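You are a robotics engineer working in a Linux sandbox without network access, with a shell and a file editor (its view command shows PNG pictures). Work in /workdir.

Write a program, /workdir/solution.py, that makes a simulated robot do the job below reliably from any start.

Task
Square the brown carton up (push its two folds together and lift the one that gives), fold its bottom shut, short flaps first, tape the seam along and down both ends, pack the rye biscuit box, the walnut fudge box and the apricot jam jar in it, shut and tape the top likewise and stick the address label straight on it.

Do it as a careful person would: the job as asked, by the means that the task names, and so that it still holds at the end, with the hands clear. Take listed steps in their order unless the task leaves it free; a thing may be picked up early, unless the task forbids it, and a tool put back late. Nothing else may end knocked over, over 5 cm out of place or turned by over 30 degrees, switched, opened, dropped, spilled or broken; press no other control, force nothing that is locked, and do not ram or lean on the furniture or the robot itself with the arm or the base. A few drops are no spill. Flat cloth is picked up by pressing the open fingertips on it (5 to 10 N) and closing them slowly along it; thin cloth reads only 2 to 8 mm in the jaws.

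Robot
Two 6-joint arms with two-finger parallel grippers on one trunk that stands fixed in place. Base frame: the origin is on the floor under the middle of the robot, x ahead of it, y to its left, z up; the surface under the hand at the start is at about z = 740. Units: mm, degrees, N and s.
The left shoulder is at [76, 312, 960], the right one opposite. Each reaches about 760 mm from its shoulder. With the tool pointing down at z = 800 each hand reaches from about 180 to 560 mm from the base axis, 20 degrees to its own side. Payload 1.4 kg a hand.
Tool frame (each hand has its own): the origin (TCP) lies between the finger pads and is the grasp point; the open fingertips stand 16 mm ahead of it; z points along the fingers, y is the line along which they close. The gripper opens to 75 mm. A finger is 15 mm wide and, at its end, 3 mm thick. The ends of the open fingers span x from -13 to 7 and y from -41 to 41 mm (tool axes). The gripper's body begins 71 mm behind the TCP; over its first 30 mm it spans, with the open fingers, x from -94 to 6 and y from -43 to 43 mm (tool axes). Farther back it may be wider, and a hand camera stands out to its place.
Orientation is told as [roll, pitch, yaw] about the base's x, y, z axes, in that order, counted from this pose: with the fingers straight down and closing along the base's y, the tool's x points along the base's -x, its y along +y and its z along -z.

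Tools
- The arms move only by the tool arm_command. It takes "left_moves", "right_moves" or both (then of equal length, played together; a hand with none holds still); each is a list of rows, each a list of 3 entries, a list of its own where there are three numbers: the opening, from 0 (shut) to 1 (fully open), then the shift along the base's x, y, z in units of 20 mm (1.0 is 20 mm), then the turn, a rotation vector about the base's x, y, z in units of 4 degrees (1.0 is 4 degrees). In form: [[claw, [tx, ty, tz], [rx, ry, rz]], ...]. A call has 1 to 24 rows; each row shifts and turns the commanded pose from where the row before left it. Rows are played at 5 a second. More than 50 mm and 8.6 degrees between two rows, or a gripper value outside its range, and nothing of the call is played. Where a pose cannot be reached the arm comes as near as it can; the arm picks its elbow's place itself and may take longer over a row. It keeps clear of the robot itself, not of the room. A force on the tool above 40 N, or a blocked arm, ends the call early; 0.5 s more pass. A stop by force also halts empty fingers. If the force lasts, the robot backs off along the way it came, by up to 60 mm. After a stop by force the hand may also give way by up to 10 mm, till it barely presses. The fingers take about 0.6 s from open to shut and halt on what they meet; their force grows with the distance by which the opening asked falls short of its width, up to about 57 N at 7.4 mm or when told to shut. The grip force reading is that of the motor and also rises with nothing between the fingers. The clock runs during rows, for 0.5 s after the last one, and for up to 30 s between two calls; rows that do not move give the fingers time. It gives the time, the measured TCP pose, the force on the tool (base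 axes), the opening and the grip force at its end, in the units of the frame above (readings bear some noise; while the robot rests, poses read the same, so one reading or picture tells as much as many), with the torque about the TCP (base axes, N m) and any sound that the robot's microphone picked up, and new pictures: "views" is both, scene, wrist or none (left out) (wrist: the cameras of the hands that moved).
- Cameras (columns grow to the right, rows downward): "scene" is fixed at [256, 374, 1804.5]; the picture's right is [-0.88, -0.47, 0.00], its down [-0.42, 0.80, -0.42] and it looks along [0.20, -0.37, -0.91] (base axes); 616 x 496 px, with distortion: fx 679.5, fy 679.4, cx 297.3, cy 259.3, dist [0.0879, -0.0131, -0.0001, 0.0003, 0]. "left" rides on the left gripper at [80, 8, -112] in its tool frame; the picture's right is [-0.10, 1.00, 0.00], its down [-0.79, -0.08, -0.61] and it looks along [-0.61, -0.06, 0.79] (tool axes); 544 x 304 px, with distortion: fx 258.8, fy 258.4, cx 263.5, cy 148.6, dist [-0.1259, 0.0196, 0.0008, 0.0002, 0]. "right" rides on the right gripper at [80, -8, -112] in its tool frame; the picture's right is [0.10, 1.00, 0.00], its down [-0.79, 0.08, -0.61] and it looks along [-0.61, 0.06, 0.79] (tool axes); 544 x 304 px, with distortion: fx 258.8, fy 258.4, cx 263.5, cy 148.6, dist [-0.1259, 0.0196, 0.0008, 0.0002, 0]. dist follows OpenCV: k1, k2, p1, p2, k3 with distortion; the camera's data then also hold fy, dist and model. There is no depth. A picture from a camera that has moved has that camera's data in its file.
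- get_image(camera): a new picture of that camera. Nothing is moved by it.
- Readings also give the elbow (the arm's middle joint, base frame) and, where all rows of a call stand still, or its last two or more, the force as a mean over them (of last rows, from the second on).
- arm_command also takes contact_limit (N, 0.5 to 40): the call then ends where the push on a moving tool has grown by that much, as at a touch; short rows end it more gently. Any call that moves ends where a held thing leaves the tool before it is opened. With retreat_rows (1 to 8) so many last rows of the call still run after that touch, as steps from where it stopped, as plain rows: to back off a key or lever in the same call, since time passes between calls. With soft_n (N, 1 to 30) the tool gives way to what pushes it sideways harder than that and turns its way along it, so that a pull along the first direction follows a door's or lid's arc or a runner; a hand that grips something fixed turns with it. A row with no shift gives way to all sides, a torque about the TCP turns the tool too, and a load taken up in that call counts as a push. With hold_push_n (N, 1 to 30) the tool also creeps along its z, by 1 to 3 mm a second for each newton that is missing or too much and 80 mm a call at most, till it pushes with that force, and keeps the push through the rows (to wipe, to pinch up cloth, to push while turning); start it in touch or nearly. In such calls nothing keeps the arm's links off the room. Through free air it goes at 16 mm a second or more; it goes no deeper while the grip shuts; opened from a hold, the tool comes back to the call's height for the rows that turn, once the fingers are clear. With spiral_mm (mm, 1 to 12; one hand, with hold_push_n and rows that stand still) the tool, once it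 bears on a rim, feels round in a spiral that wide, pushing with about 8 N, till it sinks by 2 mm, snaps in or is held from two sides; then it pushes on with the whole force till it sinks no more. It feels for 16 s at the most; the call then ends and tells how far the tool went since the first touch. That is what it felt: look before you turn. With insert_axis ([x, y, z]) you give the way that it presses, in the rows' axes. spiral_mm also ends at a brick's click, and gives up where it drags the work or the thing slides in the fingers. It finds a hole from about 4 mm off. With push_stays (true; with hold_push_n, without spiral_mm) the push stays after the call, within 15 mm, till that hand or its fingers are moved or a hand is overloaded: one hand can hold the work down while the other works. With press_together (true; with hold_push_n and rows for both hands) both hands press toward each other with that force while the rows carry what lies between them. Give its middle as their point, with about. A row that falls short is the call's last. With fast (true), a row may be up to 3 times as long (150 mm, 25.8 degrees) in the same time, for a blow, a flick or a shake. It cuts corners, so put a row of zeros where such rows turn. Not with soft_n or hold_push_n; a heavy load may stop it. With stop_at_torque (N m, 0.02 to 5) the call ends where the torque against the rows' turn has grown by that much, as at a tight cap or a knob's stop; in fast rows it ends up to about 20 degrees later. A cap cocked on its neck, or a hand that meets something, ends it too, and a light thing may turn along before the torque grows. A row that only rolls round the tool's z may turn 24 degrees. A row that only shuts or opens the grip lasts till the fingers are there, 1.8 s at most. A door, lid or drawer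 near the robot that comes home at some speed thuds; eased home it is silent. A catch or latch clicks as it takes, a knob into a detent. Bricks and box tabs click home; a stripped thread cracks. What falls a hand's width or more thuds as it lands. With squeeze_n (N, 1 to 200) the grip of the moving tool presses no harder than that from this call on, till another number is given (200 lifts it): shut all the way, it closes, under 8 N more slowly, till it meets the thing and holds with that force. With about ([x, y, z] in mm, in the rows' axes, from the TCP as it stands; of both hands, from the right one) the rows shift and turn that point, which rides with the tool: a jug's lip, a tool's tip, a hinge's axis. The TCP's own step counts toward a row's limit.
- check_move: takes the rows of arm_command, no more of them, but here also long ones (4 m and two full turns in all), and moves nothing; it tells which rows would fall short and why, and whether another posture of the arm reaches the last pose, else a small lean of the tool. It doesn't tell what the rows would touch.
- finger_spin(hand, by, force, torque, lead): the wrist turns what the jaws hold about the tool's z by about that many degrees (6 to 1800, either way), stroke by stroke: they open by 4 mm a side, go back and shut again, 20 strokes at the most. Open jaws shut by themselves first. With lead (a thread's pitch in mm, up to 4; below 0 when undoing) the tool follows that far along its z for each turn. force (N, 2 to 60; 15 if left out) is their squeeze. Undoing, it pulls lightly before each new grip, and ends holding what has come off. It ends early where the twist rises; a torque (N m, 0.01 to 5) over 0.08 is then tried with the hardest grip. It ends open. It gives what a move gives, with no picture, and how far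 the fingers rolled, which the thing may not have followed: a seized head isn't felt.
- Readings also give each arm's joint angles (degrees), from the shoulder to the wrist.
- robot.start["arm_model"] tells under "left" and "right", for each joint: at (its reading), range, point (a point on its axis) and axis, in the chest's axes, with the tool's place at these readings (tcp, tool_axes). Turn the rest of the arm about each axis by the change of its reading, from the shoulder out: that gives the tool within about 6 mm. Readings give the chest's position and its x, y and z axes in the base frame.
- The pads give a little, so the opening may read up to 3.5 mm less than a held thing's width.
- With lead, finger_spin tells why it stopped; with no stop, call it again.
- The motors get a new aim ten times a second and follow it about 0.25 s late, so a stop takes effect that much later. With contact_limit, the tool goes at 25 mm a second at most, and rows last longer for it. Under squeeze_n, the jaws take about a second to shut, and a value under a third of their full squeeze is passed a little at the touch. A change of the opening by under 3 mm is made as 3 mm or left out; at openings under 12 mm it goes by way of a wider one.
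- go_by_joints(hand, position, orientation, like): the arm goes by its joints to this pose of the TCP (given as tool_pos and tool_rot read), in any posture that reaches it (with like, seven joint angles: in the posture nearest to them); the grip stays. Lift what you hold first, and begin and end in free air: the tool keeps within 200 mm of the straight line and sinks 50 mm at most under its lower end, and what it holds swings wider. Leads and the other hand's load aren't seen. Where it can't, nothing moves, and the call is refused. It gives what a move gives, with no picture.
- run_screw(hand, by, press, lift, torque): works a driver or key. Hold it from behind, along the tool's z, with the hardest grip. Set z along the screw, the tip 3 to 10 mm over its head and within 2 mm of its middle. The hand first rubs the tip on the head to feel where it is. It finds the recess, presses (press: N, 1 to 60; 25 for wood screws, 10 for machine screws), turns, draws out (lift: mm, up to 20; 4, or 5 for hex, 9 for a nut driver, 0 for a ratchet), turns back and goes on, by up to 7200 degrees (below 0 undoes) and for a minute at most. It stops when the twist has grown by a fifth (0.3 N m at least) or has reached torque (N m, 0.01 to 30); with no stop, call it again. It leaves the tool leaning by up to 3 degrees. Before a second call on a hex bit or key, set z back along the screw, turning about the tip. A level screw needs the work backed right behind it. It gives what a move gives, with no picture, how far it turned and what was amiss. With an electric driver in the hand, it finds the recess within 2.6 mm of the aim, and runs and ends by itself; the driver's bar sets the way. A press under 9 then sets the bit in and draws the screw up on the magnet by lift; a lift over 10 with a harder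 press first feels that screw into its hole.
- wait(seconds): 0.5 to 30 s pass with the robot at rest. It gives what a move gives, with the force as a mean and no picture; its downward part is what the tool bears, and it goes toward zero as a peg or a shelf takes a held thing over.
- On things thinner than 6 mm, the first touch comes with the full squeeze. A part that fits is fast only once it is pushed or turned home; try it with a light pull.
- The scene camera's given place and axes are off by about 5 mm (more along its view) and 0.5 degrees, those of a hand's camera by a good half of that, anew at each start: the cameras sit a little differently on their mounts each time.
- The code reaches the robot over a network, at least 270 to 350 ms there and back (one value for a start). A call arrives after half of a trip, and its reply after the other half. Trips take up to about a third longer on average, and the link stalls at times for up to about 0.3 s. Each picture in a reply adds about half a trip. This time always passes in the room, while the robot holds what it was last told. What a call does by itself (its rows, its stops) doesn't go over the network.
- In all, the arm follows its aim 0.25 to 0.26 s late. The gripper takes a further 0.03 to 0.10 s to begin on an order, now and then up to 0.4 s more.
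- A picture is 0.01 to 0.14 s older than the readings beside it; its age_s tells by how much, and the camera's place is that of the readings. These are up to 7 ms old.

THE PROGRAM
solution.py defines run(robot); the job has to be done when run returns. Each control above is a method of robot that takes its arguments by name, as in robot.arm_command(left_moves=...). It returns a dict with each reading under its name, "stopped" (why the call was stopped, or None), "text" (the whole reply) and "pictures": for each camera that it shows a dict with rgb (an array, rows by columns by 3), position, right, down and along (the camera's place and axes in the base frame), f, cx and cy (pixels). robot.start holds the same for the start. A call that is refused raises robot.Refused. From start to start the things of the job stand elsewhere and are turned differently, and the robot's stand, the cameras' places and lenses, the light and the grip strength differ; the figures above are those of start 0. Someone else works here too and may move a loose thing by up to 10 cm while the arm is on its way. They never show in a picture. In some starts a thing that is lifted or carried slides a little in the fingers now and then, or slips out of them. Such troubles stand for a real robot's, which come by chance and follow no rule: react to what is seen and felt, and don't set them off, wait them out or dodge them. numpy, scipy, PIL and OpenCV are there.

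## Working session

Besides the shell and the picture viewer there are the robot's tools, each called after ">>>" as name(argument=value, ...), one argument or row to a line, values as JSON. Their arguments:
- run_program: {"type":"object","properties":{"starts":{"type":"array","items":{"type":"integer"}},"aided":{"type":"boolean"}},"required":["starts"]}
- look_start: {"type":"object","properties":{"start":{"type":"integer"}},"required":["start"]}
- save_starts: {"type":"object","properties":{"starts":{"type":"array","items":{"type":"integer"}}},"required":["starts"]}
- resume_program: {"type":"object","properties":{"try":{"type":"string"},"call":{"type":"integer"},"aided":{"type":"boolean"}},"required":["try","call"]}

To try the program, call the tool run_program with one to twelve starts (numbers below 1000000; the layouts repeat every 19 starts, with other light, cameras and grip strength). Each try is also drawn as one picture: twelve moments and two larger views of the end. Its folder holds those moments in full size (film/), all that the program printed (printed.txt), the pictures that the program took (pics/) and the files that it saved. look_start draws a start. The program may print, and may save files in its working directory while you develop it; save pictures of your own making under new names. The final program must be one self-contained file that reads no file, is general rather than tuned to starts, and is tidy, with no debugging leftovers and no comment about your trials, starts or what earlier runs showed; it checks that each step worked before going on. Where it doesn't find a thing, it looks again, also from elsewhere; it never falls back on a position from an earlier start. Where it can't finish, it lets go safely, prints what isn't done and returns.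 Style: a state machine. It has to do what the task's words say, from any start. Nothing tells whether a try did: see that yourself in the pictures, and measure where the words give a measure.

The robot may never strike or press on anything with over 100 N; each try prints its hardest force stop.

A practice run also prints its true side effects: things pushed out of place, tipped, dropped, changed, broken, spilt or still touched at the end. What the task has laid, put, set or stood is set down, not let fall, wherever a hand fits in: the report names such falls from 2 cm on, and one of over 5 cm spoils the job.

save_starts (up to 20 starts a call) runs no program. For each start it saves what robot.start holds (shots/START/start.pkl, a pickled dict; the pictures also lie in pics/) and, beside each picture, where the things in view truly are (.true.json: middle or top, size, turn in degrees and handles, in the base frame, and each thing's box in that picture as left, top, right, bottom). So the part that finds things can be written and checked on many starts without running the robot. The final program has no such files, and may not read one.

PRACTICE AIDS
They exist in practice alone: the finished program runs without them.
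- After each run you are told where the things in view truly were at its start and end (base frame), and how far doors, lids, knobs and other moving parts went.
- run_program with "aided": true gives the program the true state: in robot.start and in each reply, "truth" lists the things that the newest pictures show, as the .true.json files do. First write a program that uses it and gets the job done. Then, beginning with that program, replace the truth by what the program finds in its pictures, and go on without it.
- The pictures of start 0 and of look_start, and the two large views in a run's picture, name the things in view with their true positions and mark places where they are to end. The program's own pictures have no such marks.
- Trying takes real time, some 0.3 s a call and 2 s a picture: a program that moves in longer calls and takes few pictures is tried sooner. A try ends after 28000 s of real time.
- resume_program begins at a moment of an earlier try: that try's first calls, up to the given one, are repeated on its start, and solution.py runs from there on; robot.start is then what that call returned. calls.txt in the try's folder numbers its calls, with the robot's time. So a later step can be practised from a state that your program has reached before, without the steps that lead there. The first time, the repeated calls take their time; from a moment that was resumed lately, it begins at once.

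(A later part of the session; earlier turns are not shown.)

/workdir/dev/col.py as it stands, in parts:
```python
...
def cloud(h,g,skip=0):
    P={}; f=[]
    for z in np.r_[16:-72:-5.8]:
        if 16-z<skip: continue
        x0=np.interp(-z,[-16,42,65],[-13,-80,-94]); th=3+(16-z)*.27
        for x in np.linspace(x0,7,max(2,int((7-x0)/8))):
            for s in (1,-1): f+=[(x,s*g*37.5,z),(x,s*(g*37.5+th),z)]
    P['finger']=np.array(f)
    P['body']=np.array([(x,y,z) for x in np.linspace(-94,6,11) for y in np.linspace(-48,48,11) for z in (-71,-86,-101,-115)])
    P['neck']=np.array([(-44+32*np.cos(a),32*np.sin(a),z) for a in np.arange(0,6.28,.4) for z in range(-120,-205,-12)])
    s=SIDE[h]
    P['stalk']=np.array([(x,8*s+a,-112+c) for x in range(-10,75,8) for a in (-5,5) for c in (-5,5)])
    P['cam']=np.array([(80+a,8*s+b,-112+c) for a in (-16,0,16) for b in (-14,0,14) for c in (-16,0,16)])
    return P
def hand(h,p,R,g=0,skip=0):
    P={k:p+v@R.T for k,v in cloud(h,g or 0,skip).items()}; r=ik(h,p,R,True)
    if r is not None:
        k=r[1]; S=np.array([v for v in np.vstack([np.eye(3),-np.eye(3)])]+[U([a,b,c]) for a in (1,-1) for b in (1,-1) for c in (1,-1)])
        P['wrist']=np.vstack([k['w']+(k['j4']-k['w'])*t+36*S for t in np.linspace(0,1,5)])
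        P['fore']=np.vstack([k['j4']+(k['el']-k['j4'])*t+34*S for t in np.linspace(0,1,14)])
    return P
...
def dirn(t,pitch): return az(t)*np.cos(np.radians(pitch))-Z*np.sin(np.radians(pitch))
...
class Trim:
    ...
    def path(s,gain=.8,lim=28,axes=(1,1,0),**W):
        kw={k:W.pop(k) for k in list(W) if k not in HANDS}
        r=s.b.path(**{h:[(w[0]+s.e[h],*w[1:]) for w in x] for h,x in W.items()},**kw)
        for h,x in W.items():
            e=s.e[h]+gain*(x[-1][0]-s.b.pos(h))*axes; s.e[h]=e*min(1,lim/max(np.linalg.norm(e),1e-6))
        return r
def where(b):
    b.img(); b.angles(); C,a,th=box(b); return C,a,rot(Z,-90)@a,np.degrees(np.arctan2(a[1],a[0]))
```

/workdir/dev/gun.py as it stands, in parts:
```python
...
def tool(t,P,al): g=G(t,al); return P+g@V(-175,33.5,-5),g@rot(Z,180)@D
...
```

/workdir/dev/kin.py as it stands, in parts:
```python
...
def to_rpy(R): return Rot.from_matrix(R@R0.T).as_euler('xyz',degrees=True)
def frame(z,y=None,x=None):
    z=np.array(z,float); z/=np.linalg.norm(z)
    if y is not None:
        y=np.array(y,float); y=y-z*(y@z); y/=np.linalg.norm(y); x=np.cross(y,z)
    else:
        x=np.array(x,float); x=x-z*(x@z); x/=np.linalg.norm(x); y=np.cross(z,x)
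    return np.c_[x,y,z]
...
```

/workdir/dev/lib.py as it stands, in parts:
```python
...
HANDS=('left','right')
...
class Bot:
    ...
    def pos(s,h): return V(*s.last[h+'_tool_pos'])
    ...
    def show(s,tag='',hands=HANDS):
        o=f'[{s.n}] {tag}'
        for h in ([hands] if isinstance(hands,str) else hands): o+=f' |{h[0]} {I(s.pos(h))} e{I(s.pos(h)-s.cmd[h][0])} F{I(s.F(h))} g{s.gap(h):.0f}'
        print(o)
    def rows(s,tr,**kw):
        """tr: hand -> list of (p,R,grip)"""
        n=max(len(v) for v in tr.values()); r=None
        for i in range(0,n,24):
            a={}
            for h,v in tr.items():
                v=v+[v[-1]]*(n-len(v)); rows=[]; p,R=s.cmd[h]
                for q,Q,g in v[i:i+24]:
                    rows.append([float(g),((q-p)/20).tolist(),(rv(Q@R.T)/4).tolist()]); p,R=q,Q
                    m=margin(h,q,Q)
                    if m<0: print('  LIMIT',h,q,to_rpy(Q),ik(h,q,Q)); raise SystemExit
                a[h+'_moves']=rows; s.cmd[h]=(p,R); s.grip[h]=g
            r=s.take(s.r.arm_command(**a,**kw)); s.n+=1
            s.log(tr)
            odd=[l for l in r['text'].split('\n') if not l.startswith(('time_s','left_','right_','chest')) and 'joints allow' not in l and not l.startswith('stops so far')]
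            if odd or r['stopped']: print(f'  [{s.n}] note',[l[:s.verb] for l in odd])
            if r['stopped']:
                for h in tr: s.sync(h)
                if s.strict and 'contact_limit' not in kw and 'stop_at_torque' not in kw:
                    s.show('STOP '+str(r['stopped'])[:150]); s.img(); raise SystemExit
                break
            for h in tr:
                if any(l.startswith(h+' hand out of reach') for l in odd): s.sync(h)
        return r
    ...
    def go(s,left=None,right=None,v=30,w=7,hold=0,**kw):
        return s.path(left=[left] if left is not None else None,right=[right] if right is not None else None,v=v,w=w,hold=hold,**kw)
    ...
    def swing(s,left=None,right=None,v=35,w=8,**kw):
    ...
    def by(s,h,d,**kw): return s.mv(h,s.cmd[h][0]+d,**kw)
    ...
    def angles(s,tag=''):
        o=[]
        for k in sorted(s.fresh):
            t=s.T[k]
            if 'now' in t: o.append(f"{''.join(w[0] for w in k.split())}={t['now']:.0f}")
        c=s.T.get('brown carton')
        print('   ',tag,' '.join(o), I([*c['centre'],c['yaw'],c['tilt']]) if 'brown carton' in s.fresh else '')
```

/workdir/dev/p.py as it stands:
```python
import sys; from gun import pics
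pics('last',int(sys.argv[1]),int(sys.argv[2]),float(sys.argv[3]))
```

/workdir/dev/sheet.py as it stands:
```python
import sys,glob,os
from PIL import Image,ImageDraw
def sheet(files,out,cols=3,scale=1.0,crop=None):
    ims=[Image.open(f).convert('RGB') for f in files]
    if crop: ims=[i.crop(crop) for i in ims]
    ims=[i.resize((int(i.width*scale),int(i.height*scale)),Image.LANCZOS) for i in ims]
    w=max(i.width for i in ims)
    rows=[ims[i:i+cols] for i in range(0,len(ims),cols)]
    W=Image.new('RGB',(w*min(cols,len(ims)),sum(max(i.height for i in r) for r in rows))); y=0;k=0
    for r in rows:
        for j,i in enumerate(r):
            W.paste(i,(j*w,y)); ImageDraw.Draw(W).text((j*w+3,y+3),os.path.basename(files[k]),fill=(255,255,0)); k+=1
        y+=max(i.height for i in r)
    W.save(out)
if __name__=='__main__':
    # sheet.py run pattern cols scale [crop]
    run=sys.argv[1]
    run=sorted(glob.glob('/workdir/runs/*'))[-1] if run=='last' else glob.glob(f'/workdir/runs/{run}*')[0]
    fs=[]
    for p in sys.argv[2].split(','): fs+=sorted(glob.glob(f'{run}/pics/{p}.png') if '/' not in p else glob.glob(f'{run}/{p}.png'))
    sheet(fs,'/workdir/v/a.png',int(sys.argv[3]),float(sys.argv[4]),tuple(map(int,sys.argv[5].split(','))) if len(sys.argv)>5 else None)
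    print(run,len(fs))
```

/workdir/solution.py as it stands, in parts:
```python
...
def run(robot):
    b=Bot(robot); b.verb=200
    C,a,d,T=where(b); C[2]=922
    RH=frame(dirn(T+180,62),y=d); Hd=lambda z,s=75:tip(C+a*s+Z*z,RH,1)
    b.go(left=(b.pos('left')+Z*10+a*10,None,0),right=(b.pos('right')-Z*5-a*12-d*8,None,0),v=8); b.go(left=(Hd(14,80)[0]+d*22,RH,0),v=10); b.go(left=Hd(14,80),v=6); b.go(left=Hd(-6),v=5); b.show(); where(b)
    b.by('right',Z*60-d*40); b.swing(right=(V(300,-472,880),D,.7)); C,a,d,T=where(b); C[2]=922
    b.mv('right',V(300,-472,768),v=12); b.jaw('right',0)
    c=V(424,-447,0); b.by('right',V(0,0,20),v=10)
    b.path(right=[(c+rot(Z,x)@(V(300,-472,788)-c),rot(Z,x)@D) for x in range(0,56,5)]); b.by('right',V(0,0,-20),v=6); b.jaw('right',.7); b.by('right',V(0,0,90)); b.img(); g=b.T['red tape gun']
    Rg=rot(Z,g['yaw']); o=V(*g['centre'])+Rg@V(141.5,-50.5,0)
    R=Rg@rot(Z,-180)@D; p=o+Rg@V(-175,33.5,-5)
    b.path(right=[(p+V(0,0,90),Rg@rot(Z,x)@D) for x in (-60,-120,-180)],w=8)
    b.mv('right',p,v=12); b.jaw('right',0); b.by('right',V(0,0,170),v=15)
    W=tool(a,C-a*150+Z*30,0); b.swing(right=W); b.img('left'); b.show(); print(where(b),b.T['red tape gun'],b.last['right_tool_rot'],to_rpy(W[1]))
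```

View /workdir/v/a.png

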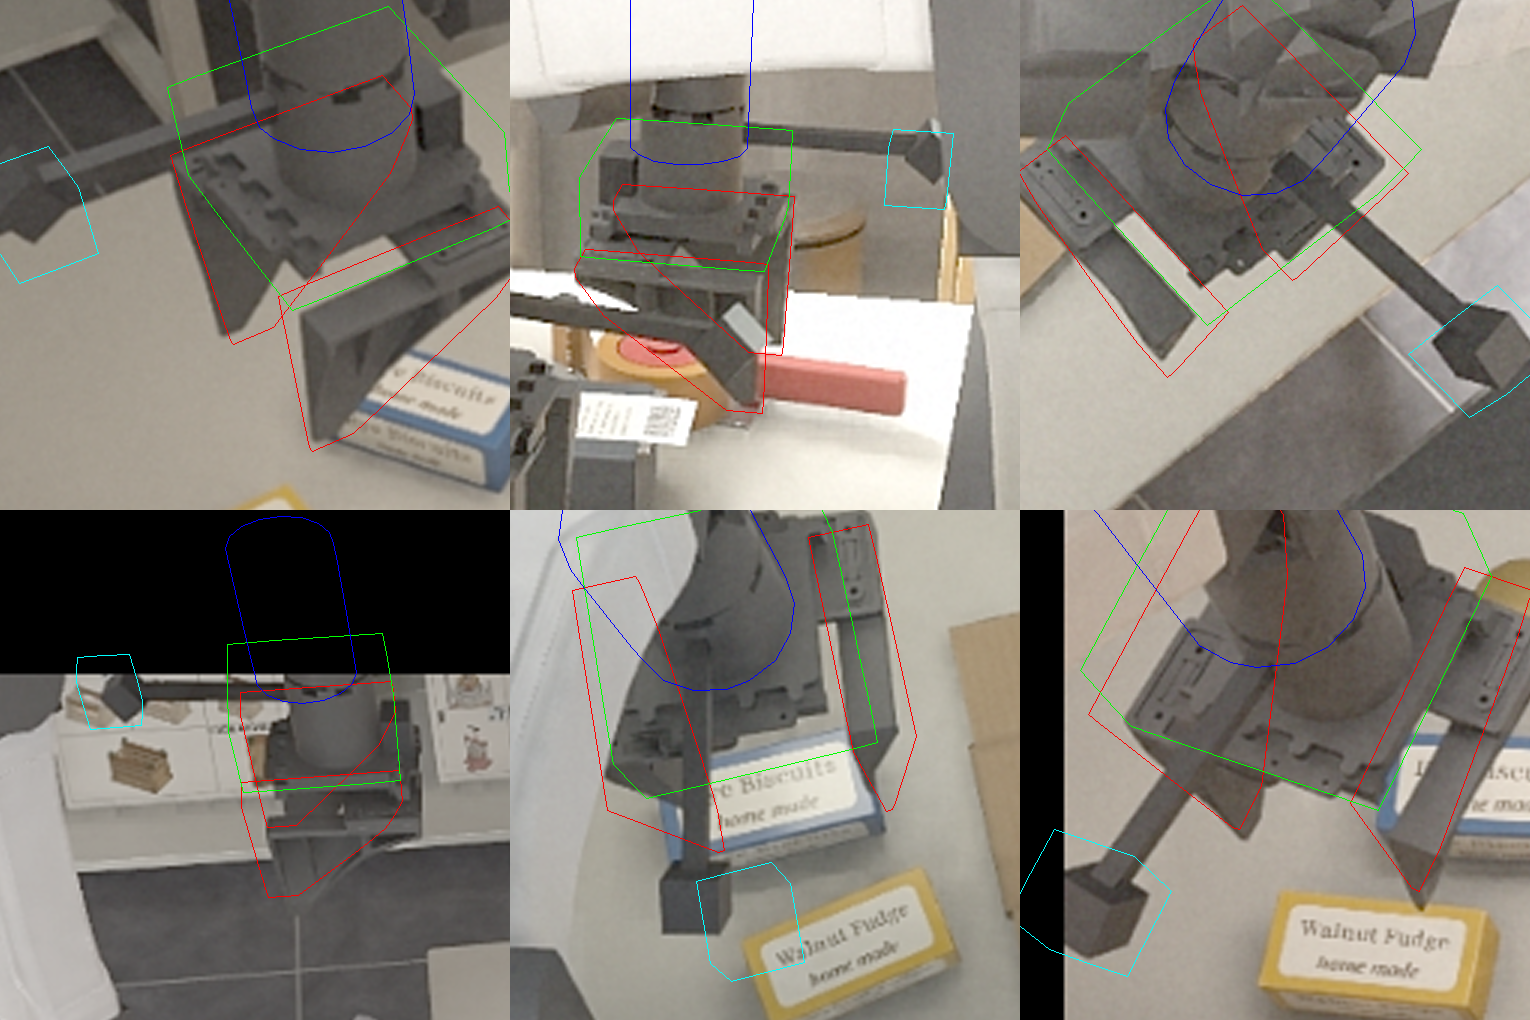

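```bash
cd /workdir; python3 - <<'E'
s=open('dev/col.py').read()
s=s.replace("for z in (-71,-86,-101,-115)])","for z in (-71,-88)]+[(x,y,z) for x in (-90,-75) for y in (-20,0,20) for z in (-100,-115)])").replace("np.linspace(-48,48,11)","np.linspace(-45,45,11)").replace("range(-120,-205,-12)","range(-96,-205,-12)").replace("for a in (-16,0,16) for b in (-14,0,14) for c in (-16,0,16)","for a in (-15,0,15) for b in (-12,0,12) for c in (-15,0,15)")
s+='''
def guard(b,tr):
    n=max(len(v) for v in tr.values()); w=(1e9,)
    for i in list(range(0,n,2))+[n-1]:
        H={h:np.vstack(list(hand(h,*(tr[h][min(i,len(tr[h])-1)] if h in tr else (*b.cmd[h],b.grip[h]))).values()))[::2] for h in HANDS}
        w=min(w,(cKDTree(H['left']).query(H['right'],distance_upper_bound=40)[0].min(),i))
    if w[0]<22: print(f'  [{b.n+1}] hands {w[0]:.0f} apart in row {w[1]}/{n}')
    if w[0]<4: raise SystemExit
Bot.guard=guard
'''
open('dev/col.py','w').write(s)
s=open('dev/lib.py').read()
s=s.replace("        n=max(len(v) for v in tr.values()); r=None\n","        n=max(len(v) for v in tr.values()); r=None\n        if hasattr(s,'guard'): s.guard(tr)\n")
open('dev/lib.py','w').write(s)
s=open('solution.py').read()
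s=s.replace("dirn(T+180,62)","dirn(T+180,42)").replace("b.go(left=(b.pos('left')+Z*10+a*10,None,0),right=(b.pos('right')-Z*5-a*12-d*8,None,0),v=8)","b.by('right',Z*10-d*12,v=8); b.by('right',-a*40,v=10); b.by('right',-Z*18,v=6); b.go(left=(b.pos('left')+Z*10+a*10,None,0),v=8)")
open('solution.py','w').write(s)
E
```

```text
(no output)
```

>>> resume_program(
  try="053_start7",
  call=157,
  aided=true,
)

```text
start 7: the program ran to its end; ended at 301 s after 27 calls; force stops 0; side effects: parcel back bottom is still touched; parcel gun is still touched; parcel front bottom is still touched; picture: runs/056_start7/film.png
truly, at the start (base frame, mm): brown carton middle [359.0, 25.0, 742.0], turned -90.0 degrees; rye biscuit box middle [400.0, 240.0, 760.0], turned -90.0 degrees; brown carton inside top [312.0, 25.0, 818.0], turned -90.0 degrees; walnut fudge box middle [305.0, 212.0, 758.0], turned -80.0 degrees; apricot jam jar middle [495.0, 230.0, 765.0], turned -90.0 degrees; address label middle [485.0, -320.0, 815.0], turned -90.0 degrees; brown carton back wall middle [359.0, -125.0, 751.0], turned to 178.0 degrees (shut 90.0, open 0.0); brown carton back bottom flap middle [268.0, -125.0, 751.0], turned to 0.0 degrees (shut 90.0, open 0.0); brown carton back top flap middle [451.0, -125.0, 751.0], turned to 0.0 degrees (shut 90.0, open 0.0); brown carton front bottom flap middle [268.0, 25.0, 742.0], turned to 0.0 degrees (shut 90.0, open 0.0); brown carton left wall middle [359.0, 50.0, 748.0], turned to 2.0 degrees (shut 90.0, open 0.0); brown carton left bottom flap middle [272.0, 50.0, 748.0], turned to 0.0 degrees (shut 90.0, open 0.0); brown carton left top flap middle [447.0, 50.0, 748.0], turned to 0.0 degrees (shut 90.0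, open 0.0); brown carton front top flap middle [451.0, 25.0, 742.0], turned to 0.0 degrees (shut 90.0, open 0.0); label feeder middle [515.0, -320.0, 777.0], turned -90.0 degrees; red tape gun middle [386.0, -455.0, 769.0], turned 0.0 degrees
truly, at the end (base frame, mm): brown carton middle [326.0, -120.0, 865.0], turned -40.0 degrees; rye biscuit box middle [400.0, 240.0, 760.0], turned -90.0 degrees; walnut fudge box middle [304.0, 214.0, 758.0], turned -80.0 degrees; apricot jam jar middle [495.0, 230.0, 765.0], turned -90.0 degrees; address label middle [485.0, -320.0, 815.0], turned -90.0 degrees; brown carton back bottom flap middle [394.0, -28.0, 921.0], turned to 90.3 degrees (shut 90.0, open 0.0); brown carton left bottom flap middle [324.0, -17.0, 916.0], turned to 90.0 degrees (shut 90.0, open 0.0); red tape gun middle [518.0, -193.0, 1064.0], turned -180.0 degrees; brown carton back wall middle [419.0, 3.0, 869.0], turned to 87.6 degrees (shut 90.0, open 0.0); brown carton front bottom flap middle [349.0, -92.0, 927.0], turned to 77.8 degrees (shut 90.0, open 0.0); brown carton left wall middle [294.0, 7.0, 867.0], turned to 92.4 degrees (shut 90.0, open 0.0); brown carton right bottom flap middle [420.0, -101.0, 916.0], turned to 90.0 degrees (shut 90.0, open 0.0); brown carton right wall middle [451.0, -123.0, 867.0], turned to 92.4 degrees (shut 90.0, open 0.0); brown carton left top flap middle [296.0, 8.0, 779.0], turned to 1.0 degrees (shut 90.0, open 0.0); parcel leaflet middle [705.0, -70.0, 873.0], turned -90.0 degrees; label feeder middle [515.0, -320.0, 777.0], turned -90.0 degrees
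truly, parts that move: brown carton back wall turns from 90 (shut) to 0 (open) degrees: 178 at the start, 87.6 to 178 on the way, 87.6 at the end; brown carton back bottom flap turns from 90 (shut) to 0 (open) degrees: 0 at the start, 0 to 90.3 on the way, 90.3 at the end; brown carton back top flap turns from 90 (shut) to 0 (open) degrees: 0 at the start, -8.5 to 0 on the way, -5.3 at the end; brown carton front bottom flap turns from 90 (shut) to 0 (open) degrees: 0 at the start, 0 to 89.3 on the way, 77.8 at the end; brown carton left wall turns from 90 (shut) to 0 (open) degrees: 2 at the start, 2 to 92.4 on the way, 92.4 at the end; brown carton left bottom flap turns from 90 (shut) to 0 (open) degrees: 0 at the start, 0 to 90 on the way, 90 at the end; brown carton left top flap turns from 90 (shut) to 0 (open) degrees: 0 at the start, 0 to 1.3 on the way, 1 at the end; brown carton front top flap turns from 90 (shut) to 0 (open) degrees: 0 at the start, 0 to 0 on the way, 0 at the end
     bbf=90 btf=-2 bw=93 fbf=89 lbf=90 ltf=1 lw=87 (354,-104,868,-35,90)
  [2] hands 10 apart in row 0/2
  [3] hands 17 apart in row 0/4
  [4] hands 21 apart in row 0/3
  [5] hands 22 apart in row 1/2
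  [6] hands 16 apart in row 0/6
[8]  |l (358,-7,945) e(29,-13,18) F(0,5,15) g74 |r (432,-75,940) e(7,5,6) F(0,0,5) g0
     bbf=90 btf=-7 bw=88 fbf=78 lbf=90 ltf=1 lw=92 rbf=90 (326,-119,865,-40,89)
     bbf=90 btf=-5 bw=88 fbf=78 lbf=90 ltf=1 lw=92 rbf=90 (326,-119,865,-40,89)
[26]  |l (359,-8,945) e(30,-14,18) F(2,3,13) g75 |r (511,-176,1106) e(-5,-3,-22) F(5,-1,-3) g22
     bbf=90 bw=88 fbf=78 lbf=90 ltf=1 lw=92 rbf=90 rw=92 (326,-120,865,-40,89)
(array([372.4, -59.8, 918. ]), array([-0.8,  0.6, -0. ]), array([0.6, 0.8, 0. ]), np.float64(140.0)) {'name': 'red tape gun', 'centre': [518.0, -193.0, 1064.0], 'size': [307.0, 125.0, 58.0], 'yaw': -180.0, 'tilt': 85, 'foot_top_z': [904.0, 1224.0], 'handles': [[516.0, -182.0, 1158.0]]} [39.6, -84.1, 10.0] [ 50. -90.   0.]
```

```bash
cd /workdir; python3 dev/p.py 2 2 1.1; tail -1 runs/056_start7/calls.txt | cut -c1-60
```

```text
184 300.9 s get_image
```

View /workdir/v/a.png

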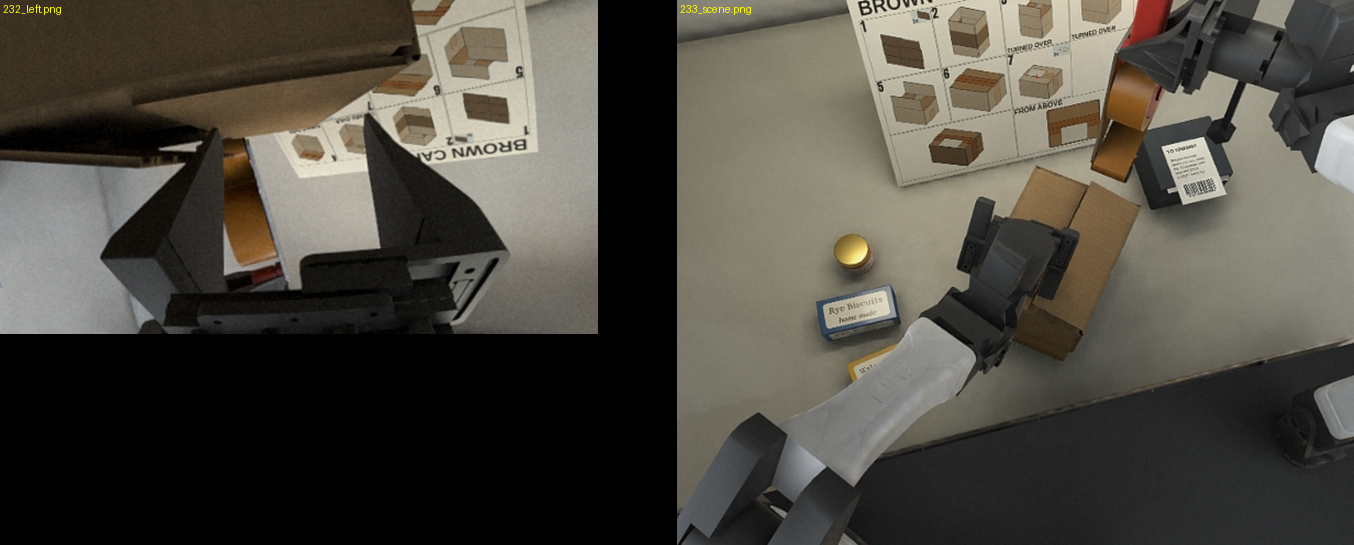

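```bash
cd /workdir; cat >> dev/col.py <<'E'
def roller(b):
    """true roller centre and gun axes"""
    g=b.T['red tape gun']; Rg=b.ori('right')@D.T@rot(Z,180).T; c=V(*g['centre']); u=U(V(*g['handles'][0])-c); w=U(Rg@V(-94,-17,0)); n=np.cross(w,u)
    Rg=rm(np.degrees(n))@Rg; return c+Rg@V(141.5,-50.5,0),Rg
E
cat > solution.py <<'E'
import sys; sys.path.insert(0,'/workdir/dev')
from col import *
def run(robot):
    b=Bot(robot); b.verb=200
    C,a,d,T=where(b); C[2]=922
    RH=frame(dirn(T+180,58),y=d); Hd=lambda z,s=80,o=0:tip(C+a*s+Z*z+d*o,RH,1)
    b.by('right',Z*10-d*15,v=8); b.by('right',-a*40,v=10); b.by('right',-Z*30,v=6); b.by('left',Z*60+d*20+a*20,v=15); b.go(left=(Hd(70,90,15)[0],RH,0)); C,a,d,T=where(b); C[2]=922; b.show()
    b.go(left=Hd(65,85,8),hold=2); b.img('left'); b.path(left=[Hd(25,85,6),Hd(-6,85)],v=8); b.show(); where(b)
    b.by('right',Z*70-d*40); b.swing(right=(V(300,-472,880),D,.7)); C,a,d,T=where(b); C[2]=922
    b.mv('right',V(300,-472,768),v=12); b.jaw('right',0)
    c=V(424,-447,0); b.by('right',V(0,0,20),v=10)
    b.path(right=[(c+rot(Z,x)@(V(300,-472,788)-c),rot(Z,x)@D) for x in range(0,56,5)]); b.by('right',V(0,0,-20),v=6); b.jaw('right',.7); b.by('right',V(0,0,90)); b.img(); g=b.T['red tape gun']
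    Rg=rot(Z,g['yaw']); o=V(*g['centre'])+Rg@V(141.5,-50.5,0)
    R=Rg@rot(Z,-180)@D; p=o+Rg@V(-175,33.5,-5)
    b.path(right=[(p+V(0,0,90),Rg@rot(Z,x)@D) for x in (-60,-120,-180)],w=8)
    b.mv('right',p,v=12); b.jaw('right',0); b.by('right',V(0,0,170),v=15)
    W=tool(a,C-a*150+Z*30,0); b.swing(right=W); M=np.c_[a,d,Z]
    for k in range(3):
        b.img(); o,Rg=roller(b); print((o-C)@M,rv(Rg@G(a,0).T)@M); p,R=b.cmd['right']; dR=G(a,0)@Rg.T
        b.mv('right',C-a*140-Z*45+dR@(p-o),dR@R,v=15)
    b.img(); o,Rg=roller(b); print((o-C)@M,rv(Rg@G(a,0).T)@M); b.show(); print(b.cmd['right'][0],to_rpy(b.cmd['right'][1]))
    def st(tag):
        b.img(); print(tag,I((roller(b)[0]-C)@M),I(rv(roller(b)[1]@G(a,0).T)@M),'F',I(b.F('right')@M),I(b.F('left')@M),[k for k in b.fresh if 'tape' in k and 'gun' not in k]); b.angles()
    for k in (20,15,15,15): b.by('right',a*k,v=5); st('in')
    for k in (20,20,15): b.by('right',Z*k,v=5); st('up')
    b.by('right',-a*70+Z*10,v=8); st('off')
E
```

```text
(no output)
```

>>> resume_program(
  try="053_start7",
  call=157,
  aided=true,
)

```text
start 7: the program ran to its end; ended at 264 s after 11 calls; force stops 1, the hardest at 52 N; side effects: parcel back bottom is still touched; parcel front bottom is still touched; picture: runs/057_start7/film.png
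truly, at the start (base frame, mm): brown carton middle [359.0, 25.0, 742.0], turned -90.0 degrees; rye biscuit box middle [400.0, 240.0, 760.0], turned -90.0 degrees; brown carton inside top [312.0, 25.0, 818.0], turned -90.0 degrees; walnut fudge box middle [305.0, 212.0, 758.0], turned -80.0 degrees; apricot jam jar middle [495.0, 230.0, 765.0], turned -90.0 degrees; address label middle [485.0, -320.0, 815.0], turned -90.0 degrees; brown carton back wall middle [359.0, -125.0, 751.0], turned to 178.0 degrees (shut 90.0, open 0.0); brown carton back bottom flap middle [268.0, -125.0, 751.0], turned to 0.0 degrees (shut 90.0, open 0.0); brown carton back top flap middle [451.0, -125.0, 751.0], turned to 0.0 degrees (shut 90.0, open 0.0); brown carton front bottom flap middle [268.0, 25.0, 742.0], turned to 0.0 degrees (shut 90.0, open 0.0); brown carton left wall middle [359.0, 50.0, 748.0], turned to 2.0 degrees (shut 90.0, open 0.0); brown carton left bottom flap middle [272.0, 50.0, 748.0], turned to 0.0 degrees (shut 90.0, open 0.0); brown carton left top flap middle [447.0, 50.0, 748.0], turned to 0.0 degrees (shut 90.0, open 0.0); brown carton front top flap middle [451.0, 25.0, 742.0], turned to 0.0 degrees (shut 90.0, open 0.0); label feeder middle [515.0, -320.0, 777.0], turned -90.0 degrees; red tape gun middle [386.0, -455.0, 769.0], turned 0.0 degrees
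truly, at the end (base frame, mm): brown carton middle [350.0, -125.0, 865.0], turned -35.0 degrees; rye biscuit box middle [400.0, 240.0, 760.0], turned -90.0 degrees; brown carton inside top [393.0, -63.0, 914.0], turned -35.0 degrees; apricot jam jar middle [495.0, 230.0, 765.0], turned -90.0 degrees; address label middle [485.0, -320.0, 815.0], turned -90.0 degrees; brown carton right bottom flap middle [449.0, -100.0, 916.0], turned to 90.0 degrees (shut 90.0, open 0.0); brown carton back bottom flap middle [420.0, -35.0, 926.0], turned to 82.4 degrees (shut 90.0, open 0.0); brown carton left bottom flap middle [343.0, -30.0, 916.0], turned to 90.0 degrees (shut 90.0, open 0.0); brown carton left wall middle [313.0, -5.0, 867.0], turned to 87.8 degrees (shut 90.0, open 0.0); brown carton front bottom flap middle [371.0, -95.0, 919.0], turned to 90.3 degrees (shut 90.0, open 0.0); brown carton back wall middle [443.0, -3.0, 869.0], turned to 92.2 degrees (shut 90.0, open 0.0); brown carton right wall middle [480.0, -122.0, 867.0], turned to 87.8 degrees (shut 90.0, open 0.0); brown carton left top flap middle [314.0, -3.0, 780.0], turned to -0.9 degrees (shut 90.0, open 0.0); parcel leaflet middle [705.0, -70.0, 873.0], turned -90.0 degrees; label feeder middle [515.0, -320.0, 777.0], turned -90.0 degrees; red tape gun middle [386.0, -455.0, 769.0], turned 0.0 degrees
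truly, parts that move: brown carton back wall turns from 90 (shut) to 0 (open) degrees: 178 at the start, 92.2 to 178 on the way, 92.2 at the end; brown carton back bottom flap turns from 90 (shut) to 0 (open) degrees: 0 at the start, 0 to 90.3 on the way, 82.4 at the end; brown carton back top flap turns from 90 (shut) to 0 (open) degrees: 0 at the start, -9.2 to 0 on the way, -3.1 at the end; brown carton front bottom flap turns from 90 (shut) to 0 (open) degrees: 0 at the start, 0 to 90.3 on the way, 90.3 at the end; brown carton left wall turns from 90 (shut) to 0 (open) degrees: 2 at the start, 2 to 87.8 on the way, 87.8 at the end; brown carton left bottom flap turns from 90 (shut) to 0 (open) degrees: 0 at the start, 0 to 90 on the way, 90 at the end; brown carton left top flap turns from 90 (shut) to 0 (open) degrees: 0 at the start, -0.9 to 1.3 on the way, -0.9 at the end; brown carton front top flap turns from 90 (shut) to 0 (open) degrees: 0 at the start, 0 to 0 on the way, 0 at the end
     bbf=90 btf=-2 bw=93 fbf=89 lbf=90 ltf=1 lw=87 (354,-104,868,-35,90)
  [2] hands 9 apart in row 0/3
  [3] hands 20 apart in row 0/4
     bbf=90 btf=-3 bw=92 fbf=78 lbf=90 ltf=1 lw=88 rbf=90 (349,-110,868,-35,89)
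[7]  |l (332,31,988) e(4,6,-18) F(2,-1,-1) g0 |r (438,-70,939) e(15,12,17) F(0,2,9) g0
  [10] note ['stopped in row 10 (left hand): the force on the tool passed its limit at 52 N (the readings are from after the stop); the commanded pose is now the measured one']
[10] STOP stopped in row 10 (left hand): the force on the tool passed its limit at 52 N (the readings are from after the stop); the commanded pose is now the me |l (326,1,946) e(0,0,0) F(-1,2,4) g75 |r (445,-67,946) e(22,15,25) F(-1,0,3) g0
```

```bash
cd /workdir; python3 - <<'E'
import sys,glob; sys.path.insert(0,'dev')
from sheet import sheet
f=sorted(glob.glob('runs/057*/pics/*scene.png')); sheet([f[-5],f[-2],f[-1]],'v/a.png',3,1.6,(200,30,520,330))
E
tail -1 runs/057_start7/calls.txt
```

```text
168 263.5 s get_imageTraceback (most recent call last):
  File "<stdin>", line 3, in <module>
IndexError: list index out of range
```

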